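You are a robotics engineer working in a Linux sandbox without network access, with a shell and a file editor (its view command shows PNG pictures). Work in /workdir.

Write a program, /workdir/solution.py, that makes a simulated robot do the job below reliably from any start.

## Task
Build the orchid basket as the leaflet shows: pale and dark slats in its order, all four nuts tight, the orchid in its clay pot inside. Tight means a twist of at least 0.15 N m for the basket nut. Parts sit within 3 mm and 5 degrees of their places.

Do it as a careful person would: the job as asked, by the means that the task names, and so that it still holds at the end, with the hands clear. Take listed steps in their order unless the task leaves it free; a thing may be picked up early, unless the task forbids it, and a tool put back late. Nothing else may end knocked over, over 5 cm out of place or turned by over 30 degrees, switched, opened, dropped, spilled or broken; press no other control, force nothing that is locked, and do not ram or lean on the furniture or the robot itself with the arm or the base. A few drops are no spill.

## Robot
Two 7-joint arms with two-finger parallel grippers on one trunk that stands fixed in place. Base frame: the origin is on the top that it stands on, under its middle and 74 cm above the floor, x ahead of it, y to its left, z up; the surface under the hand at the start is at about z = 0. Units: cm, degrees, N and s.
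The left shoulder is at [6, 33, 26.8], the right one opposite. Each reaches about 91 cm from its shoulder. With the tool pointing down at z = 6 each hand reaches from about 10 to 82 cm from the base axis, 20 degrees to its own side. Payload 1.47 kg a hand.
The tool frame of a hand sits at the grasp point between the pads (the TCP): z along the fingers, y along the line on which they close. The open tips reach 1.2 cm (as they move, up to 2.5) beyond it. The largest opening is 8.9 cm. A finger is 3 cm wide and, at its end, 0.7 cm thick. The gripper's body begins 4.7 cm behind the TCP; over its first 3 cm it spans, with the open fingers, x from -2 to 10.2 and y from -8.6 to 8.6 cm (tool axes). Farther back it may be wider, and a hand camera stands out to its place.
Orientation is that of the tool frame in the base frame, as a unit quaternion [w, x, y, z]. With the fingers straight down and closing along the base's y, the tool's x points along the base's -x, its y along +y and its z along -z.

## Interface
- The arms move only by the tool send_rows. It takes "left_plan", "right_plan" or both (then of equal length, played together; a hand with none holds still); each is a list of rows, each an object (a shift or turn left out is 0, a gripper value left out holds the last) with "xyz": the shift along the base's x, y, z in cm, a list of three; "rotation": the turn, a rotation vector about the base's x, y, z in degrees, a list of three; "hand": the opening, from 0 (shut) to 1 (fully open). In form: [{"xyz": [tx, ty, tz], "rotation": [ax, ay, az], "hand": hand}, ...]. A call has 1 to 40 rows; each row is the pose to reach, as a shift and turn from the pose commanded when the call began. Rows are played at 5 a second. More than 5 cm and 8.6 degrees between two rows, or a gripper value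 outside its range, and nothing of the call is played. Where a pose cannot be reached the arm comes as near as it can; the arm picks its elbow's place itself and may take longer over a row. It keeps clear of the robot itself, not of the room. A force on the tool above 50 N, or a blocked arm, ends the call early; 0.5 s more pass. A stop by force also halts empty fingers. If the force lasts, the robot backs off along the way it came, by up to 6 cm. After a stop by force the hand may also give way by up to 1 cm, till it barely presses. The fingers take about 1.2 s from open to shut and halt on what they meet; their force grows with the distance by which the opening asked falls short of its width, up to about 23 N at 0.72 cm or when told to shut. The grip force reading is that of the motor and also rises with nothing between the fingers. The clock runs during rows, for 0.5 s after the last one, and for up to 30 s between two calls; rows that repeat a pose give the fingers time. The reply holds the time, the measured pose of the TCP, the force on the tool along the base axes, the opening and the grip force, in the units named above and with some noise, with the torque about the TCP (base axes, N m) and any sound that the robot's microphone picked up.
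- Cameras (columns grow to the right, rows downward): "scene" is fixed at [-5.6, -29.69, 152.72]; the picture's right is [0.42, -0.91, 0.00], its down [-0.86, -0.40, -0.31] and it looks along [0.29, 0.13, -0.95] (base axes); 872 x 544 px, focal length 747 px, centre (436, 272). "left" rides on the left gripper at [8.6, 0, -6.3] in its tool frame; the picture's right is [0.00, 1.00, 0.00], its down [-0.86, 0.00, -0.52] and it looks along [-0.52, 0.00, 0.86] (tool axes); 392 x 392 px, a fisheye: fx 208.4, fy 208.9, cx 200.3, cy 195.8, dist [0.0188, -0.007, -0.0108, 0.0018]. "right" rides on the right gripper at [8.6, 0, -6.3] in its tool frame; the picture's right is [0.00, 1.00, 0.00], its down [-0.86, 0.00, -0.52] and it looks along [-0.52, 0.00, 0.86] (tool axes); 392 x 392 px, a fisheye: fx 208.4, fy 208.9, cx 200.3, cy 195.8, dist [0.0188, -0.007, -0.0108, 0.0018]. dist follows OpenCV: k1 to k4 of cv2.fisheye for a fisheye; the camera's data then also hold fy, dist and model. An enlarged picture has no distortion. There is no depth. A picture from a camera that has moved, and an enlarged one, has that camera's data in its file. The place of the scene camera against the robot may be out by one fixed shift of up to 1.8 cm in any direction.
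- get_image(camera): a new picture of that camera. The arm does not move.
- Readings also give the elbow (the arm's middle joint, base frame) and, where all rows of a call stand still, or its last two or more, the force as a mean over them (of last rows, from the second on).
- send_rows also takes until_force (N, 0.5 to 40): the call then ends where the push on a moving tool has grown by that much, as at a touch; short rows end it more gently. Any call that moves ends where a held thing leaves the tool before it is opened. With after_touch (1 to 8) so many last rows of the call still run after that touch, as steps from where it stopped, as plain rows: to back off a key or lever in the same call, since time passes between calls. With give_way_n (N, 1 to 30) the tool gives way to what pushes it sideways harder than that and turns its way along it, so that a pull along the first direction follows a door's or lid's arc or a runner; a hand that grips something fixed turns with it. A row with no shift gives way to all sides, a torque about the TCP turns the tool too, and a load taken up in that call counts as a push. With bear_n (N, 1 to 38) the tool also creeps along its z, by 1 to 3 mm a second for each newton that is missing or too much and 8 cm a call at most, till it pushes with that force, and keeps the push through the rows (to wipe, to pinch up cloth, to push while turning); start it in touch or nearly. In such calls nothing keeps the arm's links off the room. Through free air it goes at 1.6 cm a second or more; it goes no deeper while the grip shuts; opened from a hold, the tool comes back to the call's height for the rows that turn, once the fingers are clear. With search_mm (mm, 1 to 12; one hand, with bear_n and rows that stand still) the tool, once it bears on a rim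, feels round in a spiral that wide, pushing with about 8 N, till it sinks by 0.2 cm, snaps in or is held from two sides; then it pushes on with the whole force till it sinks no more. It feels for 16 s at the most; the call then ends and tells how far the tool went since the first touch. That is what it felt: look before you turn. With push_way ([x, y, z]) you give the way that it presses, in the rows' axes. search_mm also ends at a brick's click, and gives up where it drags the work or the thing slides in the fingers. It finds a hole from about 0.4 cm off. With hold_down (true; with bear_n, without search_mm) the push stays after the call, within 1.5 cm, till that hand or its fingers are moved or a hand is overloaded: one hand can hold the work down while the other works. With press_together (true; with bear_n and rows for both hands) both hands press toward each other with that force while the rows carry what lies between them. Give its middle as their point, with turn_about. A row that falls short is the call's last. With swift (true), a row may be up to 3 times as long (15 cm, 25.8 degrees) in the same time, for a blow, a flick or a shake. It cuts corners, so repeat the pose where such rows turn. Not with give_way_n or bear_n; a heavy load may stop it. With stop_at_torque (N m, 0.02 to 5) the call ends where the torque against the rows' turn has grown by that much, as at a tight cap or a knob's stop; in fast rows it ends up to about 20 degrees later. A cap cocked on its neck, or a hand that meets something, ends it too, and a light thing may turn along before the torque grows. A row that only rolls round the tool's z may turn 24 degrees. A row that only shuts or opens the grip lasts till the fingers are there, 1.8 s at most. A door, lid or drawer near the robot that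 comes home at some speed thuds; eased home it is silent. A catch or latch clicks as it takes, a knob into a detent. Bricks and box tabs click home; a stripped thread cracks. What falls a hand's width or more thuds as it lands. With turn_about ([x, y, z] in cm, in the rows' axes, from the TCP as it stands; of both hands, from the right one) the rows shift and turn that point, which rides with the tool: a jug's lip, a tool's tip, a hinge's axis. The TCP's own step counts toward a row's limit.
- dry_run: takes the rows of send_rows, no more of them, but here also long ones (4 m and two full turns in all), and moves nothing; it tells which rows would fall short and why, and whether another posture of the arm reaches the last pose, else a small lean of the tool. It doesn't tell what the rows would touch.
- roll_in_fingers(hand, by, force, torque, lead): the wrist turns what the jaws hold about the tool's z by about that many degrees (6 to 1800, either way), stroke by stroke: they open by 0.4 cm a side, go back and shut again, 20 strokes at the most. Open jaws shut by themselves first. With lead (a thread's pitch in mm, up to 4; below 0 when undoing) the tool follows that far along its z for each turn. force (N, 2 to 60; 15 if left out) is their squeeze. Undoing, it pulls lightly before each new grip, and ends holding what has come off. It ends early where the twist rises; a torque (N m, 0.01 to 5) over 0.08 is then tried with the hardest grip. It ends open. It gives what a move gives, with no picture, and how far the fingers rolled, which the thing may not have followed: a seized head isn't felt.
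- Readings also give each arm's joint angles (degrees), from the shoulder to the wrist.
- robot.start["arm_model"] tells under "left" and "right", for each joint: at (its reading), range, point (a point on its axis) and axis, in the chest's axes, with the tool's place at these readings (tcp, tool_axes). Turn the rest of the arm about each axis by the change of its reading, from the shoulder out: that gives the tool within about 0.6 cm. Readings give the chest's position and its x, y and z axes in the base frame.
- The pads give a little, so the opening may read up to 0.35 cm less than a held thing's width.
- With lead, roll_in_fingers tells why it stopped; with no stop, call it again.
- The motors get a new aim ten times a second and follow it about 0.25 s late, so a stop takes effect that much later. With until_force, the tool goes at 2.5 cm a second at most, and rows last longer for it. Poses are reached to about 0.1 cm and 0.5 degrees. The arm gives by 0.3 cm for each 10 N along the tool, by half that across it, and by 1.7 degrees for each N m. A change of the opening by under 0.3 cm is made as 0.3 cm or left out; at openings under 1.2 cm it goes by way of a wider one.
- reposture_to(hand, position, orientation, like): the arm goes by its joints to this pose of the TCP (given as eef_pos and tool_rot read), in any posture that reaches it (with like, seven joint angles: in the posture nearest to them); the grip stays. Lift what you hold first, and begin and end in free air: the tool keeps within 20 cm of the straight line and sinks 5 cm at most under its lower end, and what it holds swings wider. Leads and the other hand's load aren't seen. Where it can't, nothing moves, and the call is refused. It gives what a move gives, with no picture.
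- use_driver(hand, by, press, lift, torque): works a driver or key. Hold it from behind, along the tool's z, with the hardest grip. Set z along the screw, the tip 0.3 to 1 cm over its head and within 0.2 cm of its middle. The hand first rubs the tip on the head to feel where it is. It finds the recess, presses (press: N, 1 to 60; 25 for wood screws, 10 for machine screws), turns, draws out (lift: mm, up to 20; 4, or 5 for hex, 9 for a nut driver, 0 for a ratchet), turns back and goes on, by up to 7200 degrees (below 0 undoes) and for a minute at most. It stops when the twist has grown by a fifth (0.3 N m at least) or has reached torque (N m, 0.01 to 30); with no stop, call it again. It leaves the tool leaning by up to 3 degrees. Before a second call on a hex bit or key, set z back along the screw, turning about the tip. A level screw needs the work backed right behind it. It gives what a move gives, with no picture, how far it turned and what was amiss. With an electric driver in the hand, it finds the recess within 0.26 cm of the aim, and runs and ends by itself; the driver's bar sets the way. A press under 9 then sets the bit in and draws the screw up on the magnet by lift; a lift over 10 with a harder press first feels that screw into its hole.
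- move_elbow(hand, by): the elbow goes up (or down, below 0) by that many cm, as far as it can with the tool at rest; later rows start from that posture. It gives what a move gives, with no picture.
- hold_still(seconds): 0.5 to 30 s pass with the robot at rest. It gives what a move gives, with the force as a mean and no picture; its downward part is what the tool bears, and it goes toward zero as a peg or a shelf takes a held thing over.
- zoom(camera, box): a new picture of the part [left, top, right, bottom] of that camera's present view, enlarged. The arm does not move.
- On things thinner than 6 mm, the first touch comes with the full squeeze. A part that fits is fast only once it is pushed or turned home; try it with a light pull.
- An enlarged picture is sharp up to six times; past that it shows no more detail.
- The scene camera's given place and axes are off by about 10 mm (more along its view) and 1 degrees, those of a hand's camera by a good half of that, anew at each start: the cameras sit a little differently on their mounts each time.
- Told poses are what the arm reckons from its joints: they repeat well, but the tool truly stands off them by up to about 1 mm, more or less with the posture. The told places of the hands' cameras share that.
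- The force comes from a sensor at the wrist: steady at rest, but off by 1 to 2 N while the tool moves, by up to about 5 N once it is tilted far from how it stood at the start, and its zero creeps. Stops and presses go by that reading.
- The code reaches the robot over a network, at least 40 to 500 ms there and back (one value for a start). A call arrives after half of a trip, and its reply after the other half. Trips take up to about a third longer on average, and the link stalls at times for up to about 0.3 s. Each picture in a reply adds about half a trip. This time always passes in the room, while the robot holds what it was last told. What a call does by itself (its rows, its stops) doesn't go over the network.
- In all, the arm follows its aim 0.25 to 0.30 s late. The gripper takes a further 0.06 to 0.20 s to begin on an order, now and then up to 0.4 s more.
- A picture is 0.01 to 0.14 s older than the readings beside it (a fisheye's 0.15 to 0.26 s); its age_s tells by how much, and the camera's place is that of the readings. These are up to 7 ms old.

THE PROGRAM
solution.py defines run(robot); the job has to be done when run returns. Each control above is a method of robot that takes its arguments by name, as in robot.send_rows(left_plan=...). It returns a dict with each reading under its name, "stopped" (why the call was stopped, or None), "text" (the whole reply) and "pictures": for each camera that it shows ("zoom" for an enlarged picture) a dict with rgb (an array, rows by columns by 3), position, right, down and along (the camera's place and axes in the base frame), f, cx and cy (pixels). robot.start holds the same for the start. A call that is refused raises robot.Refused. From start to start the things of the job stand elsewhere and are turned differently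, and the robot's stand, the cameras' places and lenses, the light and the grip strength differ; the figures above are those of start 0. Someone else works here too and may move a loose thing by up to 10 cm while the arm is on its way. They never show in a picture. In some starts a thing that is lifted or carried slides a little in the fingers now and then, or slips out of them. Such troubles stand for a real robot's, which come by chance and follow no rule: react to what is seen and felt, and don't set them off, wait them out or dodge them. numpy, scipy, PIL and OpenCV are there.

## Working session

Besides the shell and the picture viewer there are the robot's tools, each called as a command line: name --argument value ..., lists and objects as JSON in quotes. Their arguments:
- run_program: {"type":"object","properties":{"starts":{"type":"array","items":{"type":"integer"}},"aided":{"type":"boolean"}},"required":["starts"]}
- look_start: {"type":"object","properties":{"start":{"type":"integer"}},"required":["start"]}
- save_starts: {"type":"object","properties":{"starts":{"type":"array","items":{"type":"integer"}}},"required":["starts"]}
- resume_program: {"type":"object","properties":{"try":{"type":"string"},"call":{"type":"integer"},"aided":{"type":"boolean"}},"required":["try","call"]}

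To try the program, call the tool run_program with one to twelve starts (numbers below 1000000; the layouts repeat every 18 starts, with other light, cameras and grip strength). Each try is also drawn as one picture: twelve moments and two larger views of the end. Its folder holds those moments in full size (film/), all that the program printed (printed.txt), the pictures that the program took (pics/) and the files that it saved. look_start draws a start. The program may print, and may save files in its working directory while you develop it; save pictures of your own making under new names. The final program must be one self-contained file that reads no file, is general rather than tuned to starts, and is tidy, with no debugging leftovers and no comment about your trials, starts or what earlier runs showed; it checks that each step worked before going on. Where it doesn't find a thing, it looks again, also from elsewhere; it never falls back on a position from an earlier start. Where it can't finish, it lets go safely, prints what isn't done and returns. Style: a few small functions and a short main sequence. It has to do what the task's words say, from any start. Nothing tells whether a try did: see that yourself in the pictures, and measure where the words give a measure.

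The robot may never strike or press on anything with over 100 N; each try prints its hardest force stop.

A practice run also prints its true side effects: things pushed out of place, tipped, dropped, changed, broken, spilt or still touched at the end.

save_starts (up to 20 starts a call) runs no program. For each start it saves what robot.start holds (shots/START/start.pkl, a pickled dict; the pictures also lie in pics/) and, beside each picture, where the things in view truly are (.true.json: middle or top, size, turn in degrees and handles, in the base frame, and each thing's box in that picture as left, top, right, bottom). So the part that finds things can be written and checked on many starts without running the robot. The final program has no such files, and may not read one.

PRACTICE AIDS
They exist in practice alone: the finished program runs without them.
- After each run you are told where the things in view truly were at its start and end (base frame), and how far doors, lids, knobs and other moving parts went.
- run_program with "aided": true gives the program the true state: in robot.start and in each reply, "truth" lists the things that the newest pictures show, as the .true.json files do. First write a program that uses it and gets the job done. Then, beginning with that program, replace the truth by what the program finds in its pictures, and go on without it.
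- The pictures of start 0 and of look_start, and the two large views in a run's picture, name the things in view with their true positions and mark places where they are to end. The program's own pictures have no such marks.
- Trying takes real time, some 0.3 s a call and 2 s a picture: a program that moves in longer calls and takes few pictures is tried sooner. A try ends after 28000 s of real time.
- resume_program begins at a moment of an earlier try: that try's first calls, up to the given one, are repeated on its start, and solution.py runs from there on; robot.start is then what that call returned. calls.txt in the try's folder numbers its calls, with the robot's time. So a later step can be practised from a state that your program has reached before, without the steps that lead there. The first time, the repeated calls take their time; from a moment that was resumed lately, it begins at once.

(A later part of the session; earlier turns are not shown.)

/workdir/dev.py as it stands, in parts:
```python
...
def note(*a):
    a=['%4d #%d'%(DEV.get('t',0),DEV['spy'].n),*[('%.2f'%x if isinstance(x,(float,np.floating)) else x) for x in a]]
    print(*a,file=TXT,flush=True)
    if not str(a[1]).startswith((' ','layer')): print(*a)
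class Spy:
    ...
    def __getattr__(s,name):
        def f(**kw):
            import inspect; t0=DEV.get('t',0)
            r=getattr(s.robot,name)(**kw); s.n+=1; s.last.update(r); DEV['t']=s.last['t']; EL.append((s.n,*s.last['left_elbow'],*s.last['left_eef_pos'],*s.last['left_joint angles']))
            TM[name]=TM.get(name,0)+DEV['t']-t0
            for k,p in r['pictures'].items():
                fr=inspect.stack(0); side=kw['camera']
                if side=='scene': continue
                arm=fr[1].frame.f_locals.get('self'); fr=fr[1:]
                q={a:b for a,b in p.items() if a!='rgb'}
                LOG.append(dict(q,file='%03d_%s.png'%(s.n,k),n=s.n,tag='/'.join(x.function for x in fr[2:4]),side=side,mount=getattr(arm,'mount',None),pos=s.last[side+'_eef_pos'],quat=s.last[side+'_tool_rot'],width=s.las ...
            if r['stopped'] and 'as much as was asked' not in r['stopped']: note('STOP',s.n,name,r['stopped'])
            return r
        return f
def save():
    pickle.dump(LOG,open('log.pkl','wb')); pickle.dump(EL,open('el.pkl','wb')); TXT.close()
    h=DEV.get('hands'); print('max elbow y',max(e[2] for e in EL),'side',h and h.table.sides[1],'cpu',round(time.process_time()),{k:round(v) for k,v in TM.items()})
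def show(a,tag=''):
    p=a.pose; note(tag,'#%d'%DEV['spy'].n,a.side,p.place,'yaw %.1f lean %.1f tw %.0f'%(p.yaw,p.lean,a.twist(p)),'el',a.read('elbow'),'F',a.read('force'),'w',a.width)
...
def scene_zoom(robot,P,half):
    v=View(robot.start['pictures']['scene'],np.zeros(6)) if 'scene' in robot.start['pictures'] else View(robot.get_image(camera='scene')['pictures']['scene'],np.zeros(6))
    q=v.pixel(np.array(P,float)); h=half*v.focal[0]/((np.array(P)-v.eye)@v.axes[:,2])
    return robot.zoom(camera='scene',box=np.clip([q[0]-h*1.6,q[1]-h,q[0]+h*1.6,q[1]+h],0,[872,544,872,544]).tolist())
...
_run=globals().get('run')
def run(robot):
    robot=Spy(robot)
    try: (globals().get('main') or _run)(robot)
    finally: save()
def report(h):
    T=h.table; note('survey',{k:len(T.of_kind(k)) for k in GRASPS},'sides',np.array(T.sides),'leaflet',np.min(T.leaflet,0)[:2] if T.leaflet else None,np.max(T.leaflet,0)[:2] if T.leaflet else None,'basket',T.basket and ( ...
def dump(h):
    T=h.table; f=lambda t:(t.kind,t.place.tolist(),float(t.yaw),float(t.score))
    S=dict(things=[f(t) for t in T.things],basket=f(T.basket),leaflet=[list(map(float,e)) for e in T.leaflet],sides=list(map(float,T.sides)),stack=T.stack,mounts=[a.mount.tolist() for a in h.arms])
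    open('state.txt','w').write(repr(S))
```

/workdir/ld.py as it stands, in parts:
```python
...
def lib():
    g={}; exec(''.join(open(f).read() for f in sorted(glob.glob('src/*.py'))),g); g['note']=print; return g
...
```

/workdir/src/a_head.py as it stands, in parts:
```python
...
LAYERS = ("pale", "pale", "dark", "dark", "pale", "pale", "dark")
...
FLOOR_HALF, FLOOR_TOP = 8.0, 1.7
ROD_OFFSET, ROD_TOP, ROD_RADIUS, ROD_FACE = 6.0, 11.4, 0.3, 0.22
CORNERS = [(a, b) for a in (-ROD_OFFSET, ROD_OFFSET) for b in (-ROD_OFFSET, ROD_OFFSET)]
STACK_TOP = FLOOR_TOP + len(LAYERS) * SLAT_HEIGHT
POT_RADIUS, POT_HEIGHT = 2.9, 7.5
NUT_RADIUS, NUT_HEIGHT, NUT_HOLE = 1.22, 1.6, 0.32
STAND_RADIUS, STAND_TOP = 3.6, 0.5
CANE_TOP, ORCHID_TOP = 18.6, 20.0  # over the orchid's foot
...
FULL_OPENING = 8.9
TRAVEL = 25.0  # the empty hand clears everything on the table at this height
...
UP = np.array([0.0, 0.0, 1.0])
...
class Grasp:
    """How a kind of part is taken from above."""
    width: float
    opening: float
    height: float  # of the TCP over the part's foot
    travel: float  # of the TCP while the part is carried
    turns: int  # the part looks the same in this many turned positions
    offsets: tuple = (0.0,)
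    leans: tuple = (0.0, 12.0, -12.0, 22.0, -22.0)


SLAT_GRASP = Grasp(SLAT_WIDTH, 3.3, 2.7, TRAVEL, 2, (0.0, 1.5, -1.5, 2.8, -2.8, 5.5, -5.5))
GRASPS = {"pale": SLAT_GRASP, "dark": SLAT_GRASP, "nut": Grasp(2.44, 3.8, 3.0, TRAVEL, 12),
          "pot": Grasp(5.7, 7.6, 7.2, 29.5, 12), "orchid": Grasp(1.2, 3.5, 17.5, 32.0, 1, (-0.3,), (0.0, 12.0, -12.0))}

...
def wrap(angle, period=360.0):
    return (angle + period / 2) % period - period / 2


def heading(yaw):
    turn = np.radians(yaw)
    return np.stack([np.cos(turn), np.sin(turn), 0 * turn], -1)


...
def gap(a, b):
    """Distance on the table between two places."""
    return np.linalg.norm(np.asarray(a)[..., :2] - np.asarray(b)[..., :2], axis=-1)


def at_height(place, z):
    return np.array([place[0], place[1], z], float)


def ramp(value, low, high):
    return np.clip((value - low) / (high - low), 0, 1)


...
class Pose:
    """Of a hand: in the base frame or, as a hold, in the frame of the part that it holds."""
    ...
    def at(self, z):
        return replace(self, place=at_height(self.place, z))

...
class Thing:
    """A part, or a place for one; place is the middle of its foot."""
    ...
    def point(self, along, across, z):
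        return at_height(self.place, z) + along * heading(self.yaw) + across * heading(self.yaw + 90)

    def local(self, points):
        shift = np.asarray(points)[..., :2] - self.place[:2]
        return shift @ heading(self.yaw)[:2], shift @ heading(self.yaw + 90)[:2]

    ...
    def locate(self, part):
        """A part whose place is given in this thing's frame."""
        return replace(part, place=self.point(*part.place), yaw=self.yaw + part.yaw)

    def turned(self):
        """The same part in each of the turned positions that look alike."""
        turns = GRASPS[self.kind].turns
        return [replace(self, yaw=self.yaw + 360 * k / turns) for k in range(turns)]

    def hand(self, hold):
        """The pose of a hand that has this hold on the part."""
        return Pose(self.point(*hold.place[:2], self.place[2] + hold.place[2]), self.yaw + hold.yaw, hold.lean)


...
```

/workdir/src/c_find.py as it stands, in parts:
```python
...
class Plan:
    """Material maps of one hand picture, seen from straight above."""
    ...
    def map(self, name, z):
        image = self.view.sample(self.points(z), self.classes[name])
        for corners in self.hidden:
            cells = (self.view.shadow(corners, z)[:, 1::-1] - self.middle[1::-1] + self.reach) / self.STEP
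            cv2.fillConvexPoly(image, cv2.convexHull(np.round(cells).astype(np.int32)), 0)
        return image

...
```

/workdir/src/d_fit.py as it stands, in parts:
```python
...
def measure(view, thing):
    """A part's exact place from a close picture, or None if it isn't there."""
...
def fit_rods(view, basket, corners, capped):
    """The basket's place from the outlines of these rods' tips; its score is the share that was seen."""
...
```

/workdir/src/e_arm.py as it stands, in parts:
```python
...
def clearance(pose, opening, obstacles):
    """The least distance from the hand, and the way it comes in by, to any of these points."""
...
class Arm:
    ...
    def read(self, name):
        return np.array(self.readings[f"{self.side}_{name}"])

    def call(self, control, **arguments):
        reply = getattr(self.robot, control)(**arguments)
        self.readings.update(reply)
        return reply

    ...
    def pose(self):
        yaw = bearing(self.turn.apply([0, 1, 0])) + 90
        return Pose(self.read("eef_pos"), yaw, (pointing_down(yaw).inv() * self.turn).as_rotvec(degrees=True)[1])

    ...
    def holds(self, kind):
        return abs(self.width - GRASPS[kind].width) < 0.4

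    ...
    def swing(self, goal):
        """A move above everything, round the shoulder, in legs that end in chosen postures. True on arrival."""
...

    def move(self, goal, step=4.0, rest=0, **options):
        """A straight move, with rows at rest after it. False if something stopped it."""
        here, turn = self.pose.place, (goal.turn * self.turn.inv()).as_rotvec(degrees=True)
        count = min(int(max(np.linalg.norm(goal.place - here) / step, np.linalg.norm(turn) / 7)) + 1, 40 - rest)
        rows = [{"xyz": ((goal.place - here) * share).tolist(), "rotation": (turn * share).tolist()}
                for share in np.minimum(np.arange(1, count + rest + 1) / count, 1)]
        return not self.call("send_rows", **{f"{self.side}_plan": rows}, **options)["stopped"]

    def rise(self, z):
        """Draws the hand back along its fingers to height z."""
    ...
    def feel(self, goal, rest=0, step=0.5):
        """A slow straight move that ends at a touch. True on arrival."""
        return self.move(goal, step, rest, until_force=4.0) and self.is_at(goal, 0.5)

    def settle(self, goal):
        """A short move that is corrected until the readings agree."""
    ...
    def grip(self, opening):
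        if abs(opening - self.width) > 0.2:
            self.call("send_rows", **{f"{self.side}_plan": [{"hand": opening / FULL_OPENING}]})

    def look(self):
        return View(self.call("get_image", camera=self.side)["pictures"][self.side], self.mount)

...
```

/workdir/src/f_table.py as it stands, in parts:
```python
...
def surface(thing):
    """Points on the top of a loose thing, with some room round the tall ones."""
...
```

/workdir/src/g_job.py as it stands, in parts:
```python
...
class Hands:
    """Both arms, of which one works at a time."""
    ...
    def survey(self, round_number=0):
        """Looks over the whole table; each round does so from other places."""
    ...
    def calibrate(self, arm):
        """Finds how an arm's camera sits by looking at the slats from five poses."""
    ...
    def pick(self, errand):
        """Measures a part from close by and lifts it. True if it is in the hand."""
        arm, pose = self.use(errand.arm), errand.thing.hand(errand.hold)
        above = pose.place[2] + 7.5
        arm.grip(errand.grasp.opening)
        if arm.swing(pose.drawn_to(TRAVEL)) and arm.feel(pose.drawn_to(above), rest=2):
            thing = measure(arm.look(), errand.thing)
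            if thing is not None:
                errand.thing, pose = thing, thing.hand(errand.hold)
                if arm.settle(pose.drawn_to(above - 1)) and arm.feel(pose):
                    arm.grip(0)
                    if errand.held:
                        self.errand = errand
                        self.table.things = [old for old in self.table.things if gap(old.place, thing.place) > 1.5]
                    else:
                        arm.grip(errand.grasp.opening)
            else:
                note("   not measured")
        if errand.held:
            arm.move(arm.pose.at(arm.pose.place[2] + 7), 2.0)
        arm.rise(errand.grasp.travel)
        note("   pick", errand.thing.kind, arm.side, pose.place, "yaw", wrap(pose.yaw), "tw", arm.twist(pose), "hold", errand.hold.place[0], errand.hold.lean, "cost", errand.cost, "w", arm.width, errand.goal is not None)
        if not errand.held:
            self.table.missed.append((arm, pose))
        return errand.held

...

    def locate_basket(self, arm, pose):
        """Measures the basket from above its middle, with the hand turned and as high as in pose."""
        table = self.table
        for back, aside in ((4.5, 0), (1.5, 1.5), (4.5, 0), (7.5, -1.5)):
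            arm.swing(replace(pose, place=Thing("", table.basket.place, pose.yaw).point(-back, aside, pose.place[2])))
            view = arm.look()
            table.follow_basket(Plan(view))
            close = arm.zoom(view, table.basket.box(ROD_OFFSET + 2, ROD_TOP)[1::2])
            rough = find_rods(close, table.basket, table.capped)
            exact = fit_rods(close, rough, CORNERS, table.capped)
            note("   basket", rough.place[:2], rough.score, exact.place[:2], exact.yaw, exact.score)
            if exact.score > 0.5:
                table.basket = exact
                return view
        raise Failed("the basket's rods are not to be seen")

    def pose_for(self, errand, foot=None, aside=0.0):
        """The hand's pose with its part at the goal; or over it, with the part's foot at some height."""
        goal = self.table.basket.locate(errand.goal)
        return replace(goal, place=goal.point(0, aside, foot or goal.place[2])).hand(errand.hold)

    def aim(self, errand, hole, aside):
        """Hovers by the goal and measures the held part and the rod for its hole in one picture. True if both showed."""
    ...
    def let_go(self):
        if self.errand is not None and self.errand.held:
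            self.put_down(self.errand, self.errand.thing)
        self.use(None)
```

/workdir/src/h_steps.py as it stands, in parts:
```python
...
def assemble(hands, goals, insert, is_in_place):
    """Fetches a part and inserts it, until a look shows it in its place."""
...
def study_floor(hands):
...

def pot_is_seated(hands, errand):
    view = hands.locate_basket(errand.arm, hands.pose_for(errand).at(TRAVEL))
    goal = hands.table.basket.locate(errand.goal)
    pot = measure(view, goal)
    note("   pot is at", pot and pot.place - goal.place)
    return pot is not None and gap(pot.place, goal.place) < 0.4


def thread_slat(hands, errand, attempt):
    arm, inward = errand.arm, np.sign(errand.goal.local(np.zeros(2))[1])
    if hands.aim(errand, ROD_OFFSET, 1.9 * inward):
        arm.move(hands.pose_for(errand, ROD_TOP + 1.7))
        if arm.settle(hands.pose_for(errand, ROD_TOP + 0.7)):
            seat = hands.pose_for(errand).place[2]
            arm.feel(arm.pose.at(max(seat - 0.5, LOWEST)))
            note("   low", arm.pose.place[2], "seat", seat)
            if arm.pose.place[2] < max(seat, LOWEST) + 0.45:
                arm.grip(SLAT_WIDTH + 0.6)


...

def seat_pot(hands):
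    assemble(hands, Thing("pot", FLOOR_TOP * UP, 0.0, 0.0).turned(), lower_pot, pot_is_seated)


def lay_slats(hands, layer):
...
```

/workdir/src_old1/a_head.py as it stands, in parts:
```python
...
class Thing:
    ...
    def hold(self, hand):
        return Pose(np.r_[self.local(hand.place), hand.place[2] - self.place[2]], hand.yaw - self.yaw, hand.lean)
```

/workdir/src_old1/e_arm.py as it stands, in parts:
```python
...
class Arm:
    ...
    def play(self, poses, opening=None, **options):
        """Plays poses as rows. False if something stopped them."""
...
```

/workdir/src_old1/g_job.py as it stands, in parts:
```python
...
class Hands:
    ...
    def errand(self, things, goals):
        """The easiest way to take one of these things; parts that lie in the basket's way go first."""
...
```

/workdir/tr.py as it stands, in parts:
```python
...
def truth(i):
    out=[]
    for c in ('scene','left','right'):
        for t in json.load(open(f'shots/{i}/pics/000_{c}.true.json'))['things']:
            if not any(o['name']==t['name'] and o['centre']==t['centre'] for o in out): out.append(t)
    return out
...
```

View /workdir/v/t.png

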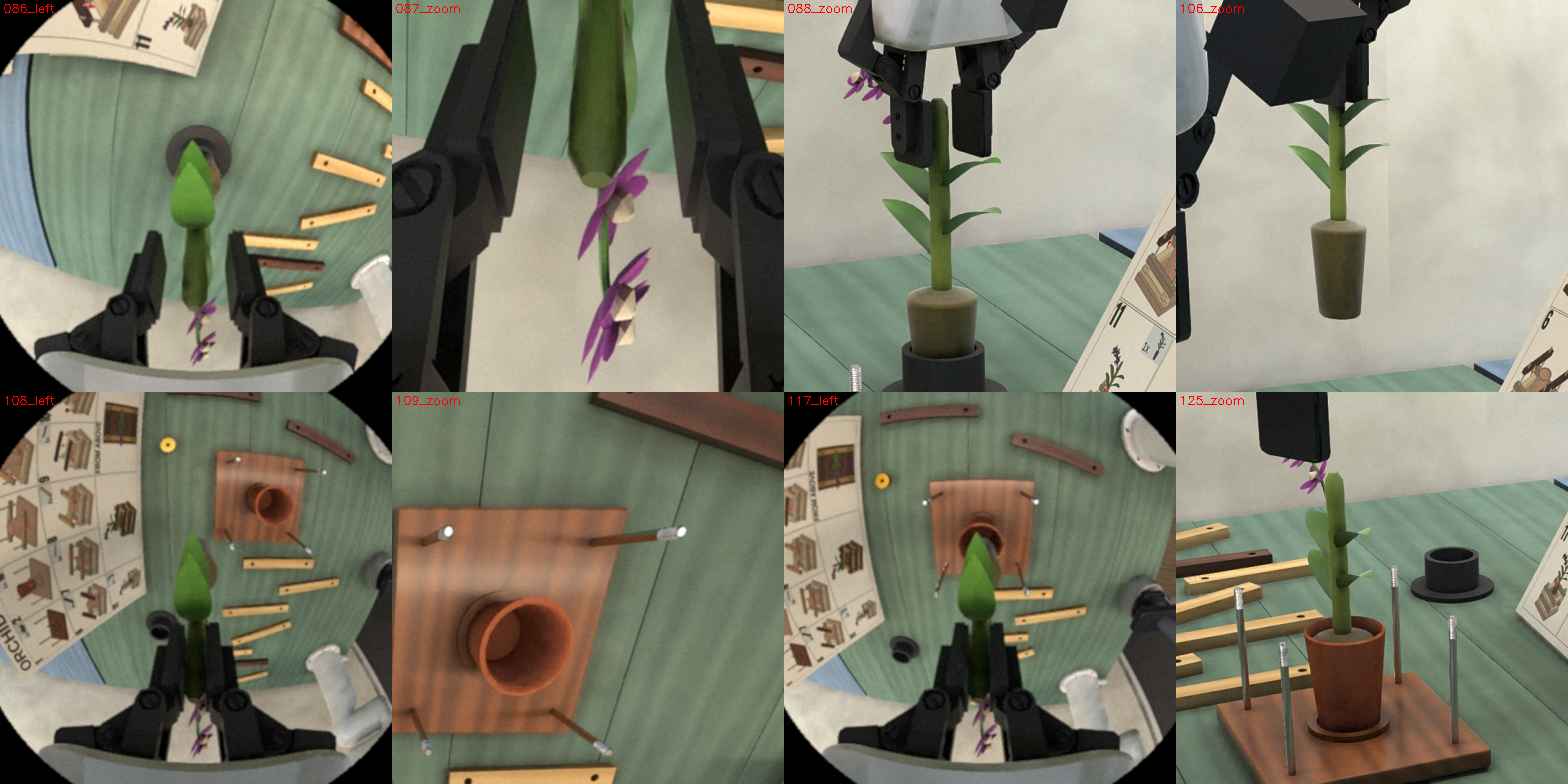

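```bash
cd /workdir && python3 - <<'EOF'
def sub(f,a,b,n=1):
    s=open(f).read(); assert s.count(a)>=1,(f,a); open(f,'w').write(s.replace(a,b) if n==0 else s.replace(a,b,n))
sub('src/a_head.py','''    leans: tuple = (0.0, 12.0, -12.0, 22.0, -22.0)
''','''    leans: tuple = (0.0, 12.0, -12.0, 22.0, -22.0)
    squeeze: float = 0.0  # the opening that is asked for to hold it
''')
sub('src/a_head.py','''"orchid": Grasp(1.2, 3.5, 17.5, 32.0, 1, (-0.3,), (0.0, 12.0, -12.0))}''','''"orchid": Grasp(1.12, 3.5, 17.5, 32.0, 1, (-0.3,), (0.0, 12.0, -12.0), 1.0)}''')
sub('src/a_head.py','POT_RADIUS, POT_HEIGHT = 2.9, 7.5','POT_RADIUS, POT_HEIGHT, POT_BOTTOM = 2.9, 7.5, 0.5')
sub('src/a_head.py','STAND_RADIUS, STAND_TOP','NUT_PITCH_MM, NUT_TWIST = 1.0, 0.22  # in N m, with a margin over the 0.15 asked for\nSTAND_RADIUS, STAND_TOP')
sub('src/e_arm.py','return abs(self.width - GRASPS[kind].width) < 0.4','return abs(self.width - GRASPS[kind].width) < 0.4 and self.read("grasp_force") > 1.5')
sub('src/e_arm.py','''    def move(self, goal''','''    def play(self, rows, **options):
        """Plays rows with this hand. False if something stopped them."""
        return not self.call("send_rows", **{f"{self.side}_plan": rows}, **options)["stopped"]

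    def move(self, goal''')
sub('src/e_arm.py','''return not self.call("send_rows", **{f"{self.side}_plan": rows}, **options)["stopped"]

    def rise''','''return self.play(rows, **options)

    def rise''')
sub('src/e_arm.py','''self.call("send_rows", **{f"{self.side}_plan": [{"hand": opening / FULL_OPENING}]})
''','''self.play([{"hand": opening / FULL_OPENING}])

    def roll(self, angle):
        """Screws what is between the fingers on or off. Returns the angle rolled and why it stopped, if it did."""
        reply = self.call("roll_in_fingers", hand=self.side, by=angle, lead=float(np.sign(angle)) * NUT_PITCH_MM, torque=NUT_TWIST)
        return reply["fingers rolled"], reply["stopped"]
''')
sub('src/g_job.py','arm.grip(0)\n','arm.grip(errand.grasp.squeeze)\n')
sub('src/g_job.py','''    def locate_basket(self, arm, pose):
        """Measures the basket from above its middle, with the hand turned and as high as in pose."""
        table = self.table
        for back, aside in ((4.5, 0), (1.5, 1.5), (4.5, 0), (7.5, -1.5)):
            arm.swing(replace(pose, place=Thing("", table.basket.place, pose.yaw).point(-back, aside, pose.place[2])))''','''    def locate_basket(self, arm, pose, aside=0.0):
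        """Measures the basket from above its middle, with the hand turned and as high as in pose."""
        table = self.table
        for back, shift in ((4.5, 0), (1.5, 1.5), (4.5, 0), (7.5, -1.5)):
            arm.swing(replace(pose, place=Thing("", table.basket.place, pose.yaw).point(-back, aside + shift, pose.place[2])))''')
s=open('src/h_steps.py').read()
a=s.index('def pot_is_seated'); b=s.index('def thread_slat')
s=s[:a]+'''def pot_is_seated(hands, errand):
    pots = Plan(hands.locate_basket(errand.arm, hands.pose_for(errand).at(TRAVEL))).pots(FLOOR_TOP)
    note("   pot is at", [(pot.place - hands.table.basket.place, pot.score) for pot in pots])
    return any(gap(pot.place, hands.table.basket.place) < 0.7 for pot in pots)


'''+s[b:]
a=s.index('def seat_pot')
s=s[:a]+'''def screw_nut(hands, errand, attempt):
    arm = errand.arm
    if hands.aim(errand, 0.0, 0.0) and arm.settle(hands.pose_for(errand, ROD_TOP + 0.3)):
        started = hands.pose_for(errand, ROD_TOP - 0.45).place[2]
        arm.feel(hands.pose_for(errand, ROD_TOP - 0.9), step=0.2)
        note("   nut foot", arm.pose.place[2] - errand.hold.place[2], arm.read("force"))
        if errand.held and arm.pose.place[2] > started:
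            arm.play([{}] * 10, bear_n=8, search_mm=4)
            note("   searched", arm.pose.place[2] - errand.hold.place[2], arm.read("force"))
        if errand.held and arm.pose.place[2] < started and tighten(arm):
            hands.table.capped.append(tuple(errand.goal.place[:2]))


def tighten(arm):
    """Runs a started nut down until it is tight; one that binds early is taken off again."""
    total, yaw = 0.0, arm.pose.yaw
    for _ in range(10):
        rolled, stop = arm.roll(360.0)
        total += rolled
        if stop:
            break
    note("   rolled", total, stop, "yaw", wrap(arm.pose.yaw - yaw), arm.pose.place, arm.width)
    if stop and "torque asked" in stop and total < 1080:
        arm.roll(-total - 360.0)
    return bool(stop) and "torque asked" in stop and total >= 1080


def nut_is_tight(hands, errand):
    corner = tuple(errand.goal.place[:2])
    view = hands.locate_basket(errand.arm, hands.pose_for(errand).at(TRAVEL))
    note("   nut seen", fit_rods(view, hands.table.basket, [corner], [corner]).score)
    return corner in hands.table.capped


def lower_orchid(hands, errand, attempt):
    arm, over = errand.arm, hands.pose_for(errand).at(errand.grasp.travel)
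    hands.locate_basket(arm, over, 11.0 * np.sign(Thing("", over.place, over.yaw).local(arm.shoulder)[1]))
    seat, above = hands.pose_for(errand), hands.pose_for(errand, FLOOR_TOP + POT_HEIGHT + 1.0)
    if errand.held and arm.swing(seat.at(errand.grasp.travel)) and arm.feel(above) and arm.settle(above):
        arm.feel(seat.at(seat.place[2] - 0.2))
        note("   orchid seated", arm.pose.place - seat.place)
        if arm.pose.place[2] < seat.place[2] + 2.0:
            arm.grip(errand.grasp.opening)


def orchid_stands(hands, errand):
    goal = hands.table.basket.locate(errand.goal)
    orchid = measure(errand.arm.look(), goal)
    note("   orchid is at", orchid and (orchid.place - goal.place, wrap(orchid.yaw - goal.yaw)))
    return orchid is not None and gap(orchid.place, goal.place) < 1.0


'''+s[a:]
a=s.index('def run(robot)')
s=s[:a]+'''def fit_nut(hands, corner):
    """Prefers the turns of the hand in which its camera has room to swing with the strokes."""
    note("layer nut", corner)
    basket, grasp = hands.table.basket, GRASPS["nut"]
    obstacles = hands.table.obstacles([basket])
    goals = Thing("nut", at_height(corner, STACK_TOP)).turned()
    for goal in goals:
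        poses = [basket.locate(goal).hand(Pose(grasp.height * UP, turn)) for turn in range(-90, 91, 30)]
        goal.score = 8 * ramp(min(clearance(pose, grasp.opening, obstacles) for pose in poses), 2.0, -2.0)
    assemble(hands, goals, screw_nut, nut_is_tight)


def plant_orchid(hands):
    """The flowers go along the top slats, to the left as in the leaflet."""
    goals = [Thing("orchid", (FLOOR_TOP + POT_BOTTOM) * UP, yaw, 5.0 * (heading(hands.table.basket.yaw + yaw)[1] < 0))
             for yaw in (0.0, 180.0)]
    assemble(hands, goals, lower_orchid, orchid_stands)


def run(robot):
    hands = Hands(robot)
    DEV['hands'] = hands
    try:
        hands.survey()
        report(hands)
        for arm in hands.arms:
            hands.calibrate(arm)
        study_floor(hands)
        seat_pot(hands)
        for layer in range(len(LAYERS)):
            lay_slats(hands, layer)
        for corner in CORNERS:
            fit_nut(hands, corner)
        plant_orchid(hands)
        note("ALL DONE")
    except (Failed, robot.Refused) as trouble:
        note("Not done:", trouble)
    hands.let_go()
    dump(hands)
'''
open('src/h_steps.py','w').write(s)
sub('dev.py',"if not str(a[1]).startswith((' ','layer')): print(*a)","if str(a[1]).startswith(('Not','ALL')): print(*a)")
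sub('dev.py',"stack=T.stack,","stack=T.stack,capped=[tuple(map(float,c)) for c in T.capped],")
sub('dev.py',"""def save():
""","""def save():
    try: scene_zoom(DEV['spy'],DEV['hands'].table.basket.place+UP*10,13)
    except Exception as e: print('no zoom',e)
""")
sub('dev.py',"if r['stopped'] and 'as much as was asked' not in r['stopped']: note('STOP',s.n,name,r['stopped'])","if r['stopped'] and 'as much as was asked' not in r['stopped']: note('STOP',s.n,name,r['stopped'],s.last['left_eef_pos'],s.last['right_eef_pos'])\n            if name=='roll_in_fingers' and 'fingers rolled' not in r: note('KEYS',list(r)); r['fingers rolled']=float(r['text'].split('fingers rolled:')[1].split()[0])")
EOF
./mk.sh; grep -n "fingers rolled" -r runs/018_start5/*.txt | head -3
cat > t14.py <<'EOF'
from ld import *
from tr import truth
g=lib(); globals().update(g)
for i in range(18):
    T=truth(i); o=[t for t in T if t['name']=='orchid']; f=[t for t in T if 'floor' in t['name']]
    if not o or not f: print(i,'n/a'); continue
    o,f=o[0],f[0]; yaw=o['yaw']+180
    O=Thing('orchid',at_height(np.array(o['centre'])-1.5*heading(yaw),.5),yaw); B=Thing('basket',at_height(f['centre'],0),f['yaw'])
    print(i,B.place[:2],B.yaw,O.place[:2],round(yaw),[round(float(gap(surface(O),B.point(*c,0)).min()),1) for c in CORNERS])
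EOF
python3 t14.py
```

```text
runs/018_start5/notes.txt:9: 966 #24 roll 29 s fingers rolled: 360.0 | strokes: 4
runs/018_start5/notes.txt:12:1032 #27 roll 67 s fingers rolled: 1070.0 | strokes: 7
runs/018_start5/notes.txt:16:1100 #30 roll 68 s fingers rolled: 746.0 | strokes: 7 | stopped: the twist at the wrist rose to the torque asked for
0 [ 36. -13.] -90.0 [54.3  18.78] 118 [30.8, 22.1, 39.0, 32.5]
1 [ 26.9 -17. ] 14.0 [49.15 16.2 ] 88 [40.5, 33.9, 32.4, 23.6]
2 [31.3 -9.7] 83.0 [51.31 16.56] 106 [28.6, 34.9, 18.0, 27.0]
3 [ 39.3 -20. ] 85.0 [49.34 11.37] 107 [30.1, 32.9, 18.1, 22.4]
4 [ 19.  -15.7] 119.0 [44.41 15.28] 71 [29.7, 39.9, 24.4, 36.2]
5 [ 36. -13.] -90.0 [55.79 16.25] 105 [29.1, 19.9, 36.9, 30.1]
6 [ 36. -13.] -90.0 [49.03 17.7 ] 91 [23.6, 17.6, 33.3, 29.4]
7 [31.5 23.4] 106.0 [45. 52.] 90 [25.4, 32.0, 15.1, 24.7]
8 [ 18.5 -11.9] -92.0 [45.33 18.42] 99 [34.8, 25.1, 42.1, 34.5]
9 [ 36.2 -11.7] -88.0 [49.76  6.57] 73 [16.0, 6.4, 23.1, 17.7]
10 [ 34.6 -18.6] 171.0 [53.32 18.51] 83 [26.3, 38.2, 30.5, 41.2]
11 [ 35.1 -19.2] 75.0 [49.97 13.31] 85 [33.4, 34.9, 21.4, 23.7]
12 [ 28.2 -10.7] -90.0 [49.19 26.55] 105 [34.9, 27.1, 43.8, 37.9]
13 [ 25.9 -10.7] 176.0 [55.81 21.13] 114 [30.0, 39.0, 39.8, 46.9]
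14 [ 36. -13.] -90.0 [48.33 20.7 ] 91 [25.4, 20.4, 35.7, 32.3]
15 [ 34.2 -10. ] -89.0 [52.26 21.32] 100 [28.5, 20.3, 37.0, 31.1]
16 [ 34.  -11.4] 1.0 [49.83 15.32] 99 [31.9, 23.9, 26.0, 15.1]
17 [31.9 22.9] 165.0 [46.39 52.01] 82 [18.1, 30.1, 20.8, 31.8]
```

run_program --starts '[18,22,25,26]' --aided true

```text
start 18: the program ran to its end; ended at 1168 s after 544 calls; force stops 0; side effects: pressed on walls with the arm or base; picture: runs/020_start18/film.png
truly, at the start (base frame, cm): basket floor middle [36.0, -13.0, 5.7], turned -90.0 degrees; clay pot middle [44.6, 3.3, 3.8], turned -12.0 degrees; orchid middle [53.6, 20.1, 10.5], turned -62.0 degrees; pale basket slat middle [23.9, 0.2, 0.6], turned -13.0 degrees; pale basket slat middle [29.7, 7.2, 0.6], turned -3.0 degrees; pale basket slat middle [31.7, 13.2, 0.6], turned -178.0 degrees; pale basket slat middle [22.6, 37.9, 0.6], turned -85.0 degrees; dark basket slat middle [26.3, -26.7, 0.6], turned 2.0 degrees; dark basket slat middle [49.1, -15.1, 0.6], turned 96.0 degrees; dark basket slat middle [21.8, -37.8, 0.6], turned 30.0 degrees; dark basket slat middle [34.0, -65.4, 0.6], turned -147.0 degrees; pale basket slat middle [33.6, 18.9, 0.6], turned 3.0 degrees; pale basket slat middle [35.4, 25.3, 0.6], turned -6.0 degrees; pale basket slat middle [58.0, -45.5, 0.6], turned -65.0 degrees; pale basket slat middle [34.2, -57.3, 0.6], turned 1.0 degrees; dark basket slat middle [40.7, -42.6, 0.6], turned -60.0 degrees
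truly, at the end (base frame, cm): basket floor middle [36.0, -13.0, 5.7], turned -90.0 degrees; clay pot middle [36.0, -13.1, 5.5], turned 70.0 degrees; orchid middle [53.6, 20.1, 10.5], turned -62.0 degrees; pale basket slat middle [42.0, -12.9, 2.3], turned 90.0 degrees; pale basket slat middle [30.1, -12.9, 2.3], turned -90.0 degrees; pale basket slat middle [42.0, -13.1, 7.1], turned 89.0 degrees; pale basket slat middle [22.6, 37.9, 0.6], turned -85.0 degrees; dark basket slat middle [26.3, -26.7, 0.6], turned 2.0 degrees; dark basket slat middle [42.0, -13.1, 4.7], turned 90.0 degrees; dark basket slat middle [21.8, -37.8, 0.6], turned 30.0 degrees; dark basket slat middle [36.1, -6.9, 5.9], turned 179.0 degrees; pale basket slat middle [30.0, -13.0, 7.1], turned -90.0 degrees; pale basket slat middle [36.0, -7.0, 8.3], turned 0.0 degrees; pale basket slat middle [36.1, -19.0, 3.5], turned 0.0 degrees; pale basket slat middle [36.1, -7.1, 3.5], turned 0.0 degrees; dark basket slat middle [30.1, -12.9, 4.7], turned 90.0 degrees
1163 #541 Not done: no pale part could be picked up
max elbow y 40.69 side 48.851595568630685 cpu 160 {'reposture_to': 347, 'get_image': 0, 'send_rows': 821, 'zoom': 0}

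start 22: the program ran to its end; ended at 627 s after 282 calls; force stops 0; side effects: none; picture: runs/020_start22/film.png
truly, at the start (base frame, cm): basket floor middle [19.0, -15.7, 5.7], turned 119.0 degrees; clay pot middle [43.8, 3.1, 3.8], turned 56.0 degrees; orchid middle [44.9, 16.7, 10.5], turned -109.0 degrees; pale basket slat middle [29.8, 0.2, 0.6], turned 7.0 degrees; pale basket slat middle [28.9, 7.1, 0.6], turned 2.0 degrees; pale basket slat middle [25.8, 11.9, 0.6], turned 1.0 degrees; pale basket slat middle [21.7, 16.2, 0.6], turned -5.0 degrees; dark basket slat middle [37.5, -20.8, 0.6], turned -95.0 degrees; dark basket slat middle [28.4, -35.8, 0.6], turned -3.0 degrees; dark basket slat middle [49.0, -35.7, 0.6], turned 178.0 degrees; dark basket slat middle [22.1, -41.4, 0.6], turned -1.0 degrees; pale basket slat middle [18.3, 22.3, 0.6], turned -2.0 degrees; pale basket slat middle [24.2, 35.6, 0.6], turned 150.0 degrees; pale basket slat middle [33.5, -51.8, 0.6], turned 3.0 degrees; pale basket slat middle [22.1, -60.8, 0.6], turned 168.0 degrees; dark basket slat middle [30.0, -46.0, 0.6], turned -6.0 degrees
truly, at the end (base frame, cm): basket floor middle [19.0, -15.7, 5.7], turned 119.0 degrees; clay pot middle [18.9, -15.6, 5.5], turned -155.0 degrees; orchid middle [44.9, 16.7, 10.5], turned -109.0 degrees; pale basket slat middle [29.5, 0.1, 0.6], turned 7.0 degrees; pale basket slat middle [16.1, -10.4, 3.5], turned 28.0 degrees; pale basket slat middle [25.8, 11.9, 0.6], turned 1.0 degrees; pale basket slat middle [21.7, 16.2, 0.6], turned -5.0 degrees; dark basket slat middle [37.5, -20.8, 0.6], turned -95.0 degrees; dark basket slat middle [28.4, -35.8, 0.6], turned -3.0 degrees; dark basket slat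 middle [49.0, -35.7, 0.6], turned 178.0 degrees; dark basket slat middle [22.1, -41.4, 0.6], turned -1.0 degrees; pale basket slat middle [18.3, 22.3, 0.6], turned -2.0 degrees; pale basket slat middle [24.2, 35.6, 0.6], turned 150.0 degrees; pale basket slat middle [13.7, -18.5, 2.3], turned 118.0 degrees; pale basket slat middle [24.2, -12.8, 2.3], turned -62.0 degrees; dark basket slat middle [30.0, -46.0, 0.6], turned -6.0 degrees
 598 #268 Not done: the basket's rods are not to be seen
max elbow y 40.4 side 49.006808847055964 cpu 100 {'reposture_to': 255, 'get_image': 0, 'send_rows': 371, 'zoom': 0}

start 25: the program ran to its end; ended at 494 s after 199 calls; force stops 0; side effects: none; picture: runs/020_start25/film.png
truly, at the start (base frame, cm): basket floor middle [31.5, 23.4, 5.7], turned 106.0 degrees; clay pot middle [30.1, 44.0, 3.8], turned 173.0 degrees; orchid middle [45.0, 53.5, 10.5], turned -90.0 degrees; pale basket slat middle [20.4, 37.4, 0.6], turned 4.0 degrees; pale basket slat middle [57.4, 56.9, 0.6], turned -67.0 degrees; pale basket slat middle [49.0, 33.1, 0.6], turned 89.0 degrees; pale basket slat middle [26.6, 51.0, 0.6], turned 1.0 degrees; dark basket slat middle [25.9, 8.4, 0.6], turned -10.0 degrees; dark basket slat middle [23.9, 2.7, 0.6], turned -2.0 degrees; dark basket slat middle [29.0, -2.0, 0.6], turned -1.0 degrees; dark basket slat middle [29.0, -7.0, 0.6], turned 1.0 degrees; pale basket slat middle [32.4, 74.1, 0.6], turned 156.0 degrees; pale basket slat middle [30.6, 61.3, 0.6], turned 152.0 degrees; pale basket slat middle [35.0, -14.2, 0.6], turned 162.0 degrees; pale basket slat middle [37.3, -30.9, 0.6], turned -160.0 degrees; dark basket slat middle [12.3, -12.2, 0.6], turned 0.0 degrees
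truly, at the end (base frame, cm): basket floor middle [31.5, 23.4, 5.7], turned 106.0 degrees; clay pot middle [30.6, 40.9, 2.5], turned -138.0 degrees; orchid middle [45.0, 53.5, 10.5], turned -90.0 degrees; pale basket slat middle [20.4, 37.4, 0.6], turned 4.0 degrees; pale basket slat middle [57.4, 56.9, 0.6], turned -67.0 degrees; pale basket slat middle [49.0, 33.1, 0.6], turned 89.0 degrees; pale basket slat middle [26.1, 52.2, 0.6], turned -11.0 degrees; dark basket slat middle [25.9, 8.4, 0.6], turned -10.0 degrees; dark basket slat middle [23.9, 2.7, 0.6], turned -2.0 degrees; dark basket slat middle [29.0, -2.0, 0.6], turned -1.0 degrees; dark basket slat middle [29.0, -7.0, 0.6], turned 1.0 degrees; pale basket slat middle [32.4, 74.1, 0.6], turned 156.0 degrees; pale basket slat middle [30.6, 61.3, 0.6], turned 152.0 degrees; pale basket slat middle [35.0, -14.2, 0.6], turned 162.0 degrees; pale basket slat middle [37.3, -30.9, 0.6], turned -160.0 degrees; dark basket slat middle [12.3, -12.2, 0.6], turned 0.0 degrees
 490 #197 Not done: no pot part could be picked up
max elbow y 41.49 side 84.25295284093968 cpu 152 {'reposture_to': 254, 'get_image': 0, 'send_rows': 239, 'zoom': 0}

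start 26: the program ran to its end; ended at 2589 s after 928 calls; force stops 0; side effects: ob orchid is still touched; picture: runs/020_start26/film.png
truly, at the start (base frame, cm): basket floor middle [18.5, -11.9, 5.7], turned -92.0 degrees; clay pot middle [43.8, 6.7, 3.8], turned -90.0 degrees; orchid middle [45.1, 19.9, 10.5], turned -81.0 degrees; pale basket slat middle [25.2, 1.1, 0.6], turned -9.0 degrees; pale basket slat middle [30.1, 6.6, 0.6], turned 2.0 degrees; pale basket slat middle [26.2, 11.3, 0.6], turned -3.0 degrees; pale basket slat middle [19.7, 36.4, 0.6], turned -10.0 degrees; dark basket slat middle [36.3, -17.3, 0.6], turned -4.0 degrees; dark basket slat middle [32.4, -27.5, 0.6], turned 155.0 degrees; dark basket slat middle [46.8, -51.6, 0.6], turned -162.0 degrees; dark basket slat middle [31.6, -40.1, 0.6], turned 18.0 degrees; pale basket slat middle [29.3, 19.7, 0.6], turned 11.0 degrees; pale basket slat middle [28.1, 25.6, 0.6], turned 4.0 degrees; pale basket slat middle [24.6, -51.9, 0.6], turned -1.0 degrees; pale basket slat middle [24.3, -65.5, 0.6], turned -34.0 degrees; dark basket slat middle [28.0, -46.5, 0.6], turned 3.0 degrees
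truly, at the end (base frame, cm): basket floor middle [18.1, -12.0, 5.7], turned -94.0 degrees; clay pot middle [18.1, -12.0, 5.5], turned -64.0 degrees; orchid middle [31.9, 32.8, 24.7], turned 172.0 degrees; pale basket slat middle [24.1, -12.4, 2.3], turned -95.0 degrees; pale basket slat middle [24.0, -12.5, 7.1], turned -94.0 degrees; pale basket slat middle [18.6, -6.0, 3.5], turned -4.0 degrees; pale basket slat middle [17.8, -17.9, 8.3], turned -4.0 degrees; dark basket slat middle [12.1, -11.6, 4.7], turned 86.0 degrees; dark basket slat middle [24.0, -12.4, 4.7], turned -94.0 degrees; dark basket slat middle [18.6, -6.1, 5.9], turned 176.0 degrees; dark basket slat middle [17.7, -18.0, 5.9], turned -4.0 degrees; pale basket slat middle [18.6, -6.1, 8.3], turned -4.0 degrees; pale basket slat middle [12.2, -11.5, 7.1], turned 86.0 degrees; pale basket slat middle [17.7, -17.9, 3.5], turned -4.0 degrees; pale basket slat middle [12.1, -11.5, 2.3], turned 86.0 degrees; dark basket slat middle [24.1, -12.4, 9.5], turned 86.0 degrees
2568 #921 Not done: no orchid part could be picked up
max elbow y 40.72 side 48.96123507135593 cpu 273 {'reposture_to': 656, 'get_image': 0, 'send_rows': 1181, 'zoom': 0, 'roll_in_fingers': 751}
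```

```bash
cd /workdir; for s in 25 22; do echo == $s; cut -c1-210 runs/020_start$s/notes.txt | grep -v "   basket \[" | head -48; done
```

```text
== 25
  82 #29 survey {'pale': 8, 'dark': 6, 'nut': 4, 'pot': 1, 'orchid': 1} sides [-42.    84.25] leaflet [52.17  2.78] [54.18 39.34] basket (array([31.38, 23.28]), 15.0) [('pot', array([29.1 , 43.43]), 0.0), ('orc
 124 #47 mount [-0.3  -0.37 -0.27  0.41 -0.2   0.03] 43 12 0.12
 175 #67 mount [-0.37  0.05 -0.45 -0.15  0.02  0.01] 43 12 0.06
 194 #73 grain 6.00 1.63 15.32
 210 #80    measure pot [30.   43.75  7.5 ] 0.77
 221 #86 STOP 86 send_rows stopped in row 4 (left hand): the held thing left the tool; the commanded pose is now the measured one [29.95, 43.71, 14.24] [30.51, -28.01, 34.05]
 223 #87    pick pot left [30.   43.75  7.2 ] yaw 60.00 tw 35.87 hold 0.00 0.00 cost 13.81 w 0.00 True
 300 #118    measure pot [25.05 47.47  7.5 ] 0.57
 314 #125    pick pot left [25.05 47.47  7.2 ] yaw 30.00 tw -7.20 hold 0.00 0.00 cost 14.67 w 7.64 True
 326 #130    measure pot [25.2  46.61  7.5 ] 0.47
 340 #137    pick pot left [25.2  46.61  7.2 ] yaw 60.00 tw 24.68 hold 0.00 0.00 cost 15.72 w 7.56 True
 342 #139    not there
 359 #144    measure pot [27.61 45.22  7.5 ] 0.50
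 372 #149    pick pot left [27.61 45.22  7.2 ] yaw -30.00 tw -59.47 hold 0.00 0.00 cost 18.76 w 7.56 True
 385 #154    measure pot [26.86 46.13  7.5 ] 0.50
 399 #161    pick pot left [26.86 46.13  7.2 ] yaw 90.00 tw 57.81 hold 0.00 0.00 cost 19.92 w 7.60 True
 412 #166    measure pot [27.69 43.18  7.5 ] 0.47
 427 #173    pick pot left [27.69 43.18  7.2 ] yaw 30.00 tw 4.87 hold 0.00 0.00 cost 16.65 w 7.56 True
 428 #175    not there
 443 #180    measure pot [30.65 40.65  7.5 ] 0.40
 443 #180    not measured
 445 #181    pick pot left [30.3 40.8  7.2] yaw -30.00 tw -47.79 hold 0.00 0.00 cost 15.13 w 7.56 True
 459 #186    measure pot [29.87 42.21  7.5 ] 0.27
 459 #186    not measured
 461 #187    pick pot left [29.16 42.14  7.2 ] yaw 90.00 tw 68.46 hold 0.00 0.00 cost 18.22 w 7.56 True
 465 #189    basket follows [31.03 24.33  0.  ] -0.32
 478 #192    measure pot [29.89 40.44  7.5 ] 0.60
 490 #197    pick pot left [29.89 40.44  7.2 ] yaw 120.00 tw 102.71 hold 0.00 0.00 cost 17.05 w 7.56 True
 490 #197 Not done: no pot part could be picked up
== 22
  48 #15    basket follows [ 18.27 -15.52   0.  ] 5.00
  80 #25 survey {'pale': 10, 'dark': 7, 'nut': 4, 'pot': 1, 'orchid': 1} sides [-74.43  49.01] leaflet [ 50.68 -27.27] [53.27 10.48] basket (array([ 18.27, -15.52]), 30.0) [('orchid', array([44.17, 16.01]), 65.
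 123 #42 mount [-0.01  0.24 -0.25 -0.26  0.26  0.08] 37 10 0.08
 177 #60 mount [-0.27 -0.66 -1.14 -0.25  0.36  0.21] 38 10 0.10
 198 #66 grain 6.66 1.63 28.75
 225 #76    measure pot [43.71  3.28  7.5 ] 0.73
 237 #81    pick pot right [43.71  2.86  7.45] yaw -90.00 tw -133.56 hold 0.42 -12.00 cost 22.91 w 5.73 True
 258 #90    pot seated [0.03 0.1  0.05]
 263 #95    pot is at [(array([0.02, 0.26, 0.  ]), np.float32(0.9916061))]
 263 #95 layer 0 -90
 289 #105 STOP 105 send_rows stopped in row 9 (left hand): the arm was blocked (forearm on something outside); the commanded pose is now the measured one [25.42, 34.89, 5.76] [19.17, -54.24, 34.04]
 291 #106 STOP 106 send_rows stopped in row 2 (left hand): the arm was blocked (forearm on something outside); the commanded pose is now the measured one [25.2, 34.91, 6.05] [19.17, -54.24, 34.04]
 292 #107 STOP 107 send_rows stopped in row 2 (left hand): the arm was blocked (forearm on something outside); the commanded pose is now the measured one [24.98, 34.97, 6.23] [19.17, -54.26, 34.01]
 293 #108 STOP 108 send_rows stopped in row 2 (left hand): the arm was blocked (forearm on something outside); the commanded pose is now the measured one [24.7, 35.06, 6.32] [19.18, -54.25, 34.02]
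 293 #108    pick pale left [25.52 34.86  2.7 ] yaw -29.90 tw -35.33 hold 1.50 0.00 cost 15.39 w 3.32 True
 294 #109 STOP 109 send_rows stopped in row 2 (left hand): the arm was blocked (forearm on something outside); the commanded pose is now the measured one [24.42, 35.13, 6.42] [19.17, -54.26, 34.02]
 295 #110 STOP 110 send_rows stopped in row 2 (left hand): the arm was blocked (forearm on something outside); the commanded pose is now the measured one [24.15, 35.24, 6.5] [19.18, -54.25, 34.03]
 297 #111 STOP 111 send_rows stopped in row 2 (left hand): the arm was blocked (forearm on something outside); the commanded pose is now the measured one [23.87, 35.35, 6.76] [19.18, -54.24, 34.03]
 327 #124    pick pale right [ 22.06 -60.85   2.7 ] yaw -11.65 tw 48.37 hold 0.00 0.00 cost 14.85 w 2.00 True
 340 #133    aim [ 0.03 -0.1   2.8 ] 0.83 [ 0.06 -0.06  2.83] -0.34 -0.11 1.00 rod [-0.01 -0.01] 0.80
 349 #137    low 8.72 seat 4.53
 353 #140    laid 0.97
 353 #140 layer 0 90
 386 #153    pick pale right [ 32.37 -51.92   2.95] yaw 3.48 tw 39.14 hold -1.08 -12.00 cost 22.25 w 2.00 True
 397 #161    aim [-1.19 -0.08  3.28] 0.82 [-1.17 -0.06  3.26] -0.33 -8.90 1.00 rod [0.   0.06] 0.95
 405 #164    low 8.70 seat 4.96
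 408 #167    laid 0.97
 408 #167 layer 1 -90
 441 #181    pick pale left [21.69 16.26  2.7 ] yaw -4.73 tw 42.13 hold 0.00 0.00 cost 16.77 w 2.00 True
 446 #185 REFUSED left [ 17.06 -12.01  25.  ] -151.14 0.00 it found no way there; nothing moved
 449 #188 REFUSED left [ 17.06 -12.01  25.  ] -151.17 0.00 it found no way there; nothing moved
 451 #191 REFUSED left [ 17.04 -11.98  25.  ] -151.16 0.00 it found no way there; nothing moved
 454 #194 REFUSED left [ 17.04 -12.    25.  ] -151.16 0.00 it found no way there; nothing moved
 456 #195    put down [21.69 16.26  0.  ] -4.73
 510 #214    pick pale right [27.25  6.98  2.7 ] yaw 2.59 tw -59.41 hold -1.50 0.00 cost 16.29 w 2.00 True
 521 #222    aim [-1.49  0.04  2.78] 0.85 [-1.45  0.07  2.77] -0.29 -0.07 1.00 rod [0.03 0.01] 0.95
 533 #228    low 8.65 seat 5.67
 537 #231    laid 1.00
 537 #231 layer 1 90
 539 #233    basket follows [ 24.23 -12.11   0.  ] 0
 567 #242    pick pale right [32.45  0.44  2.7 ] yaw -172.76 tw 135.59 hold -2.80 0.00 cost 13.61 w 2.00 True
 582 #252    aim [-2.56  0.05  2.84] 0.85 [-2.55  0.07  2.8 ] -0.41 0.04 1.00 rod [-0.1  -0.23] 0.60
 588 #255    low 14.02 seat 5.70
 598 #268 Not done: the basket's rods are not to be seen
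 598 #268    put down [29.67  0.09  0.  ] -172.76
```

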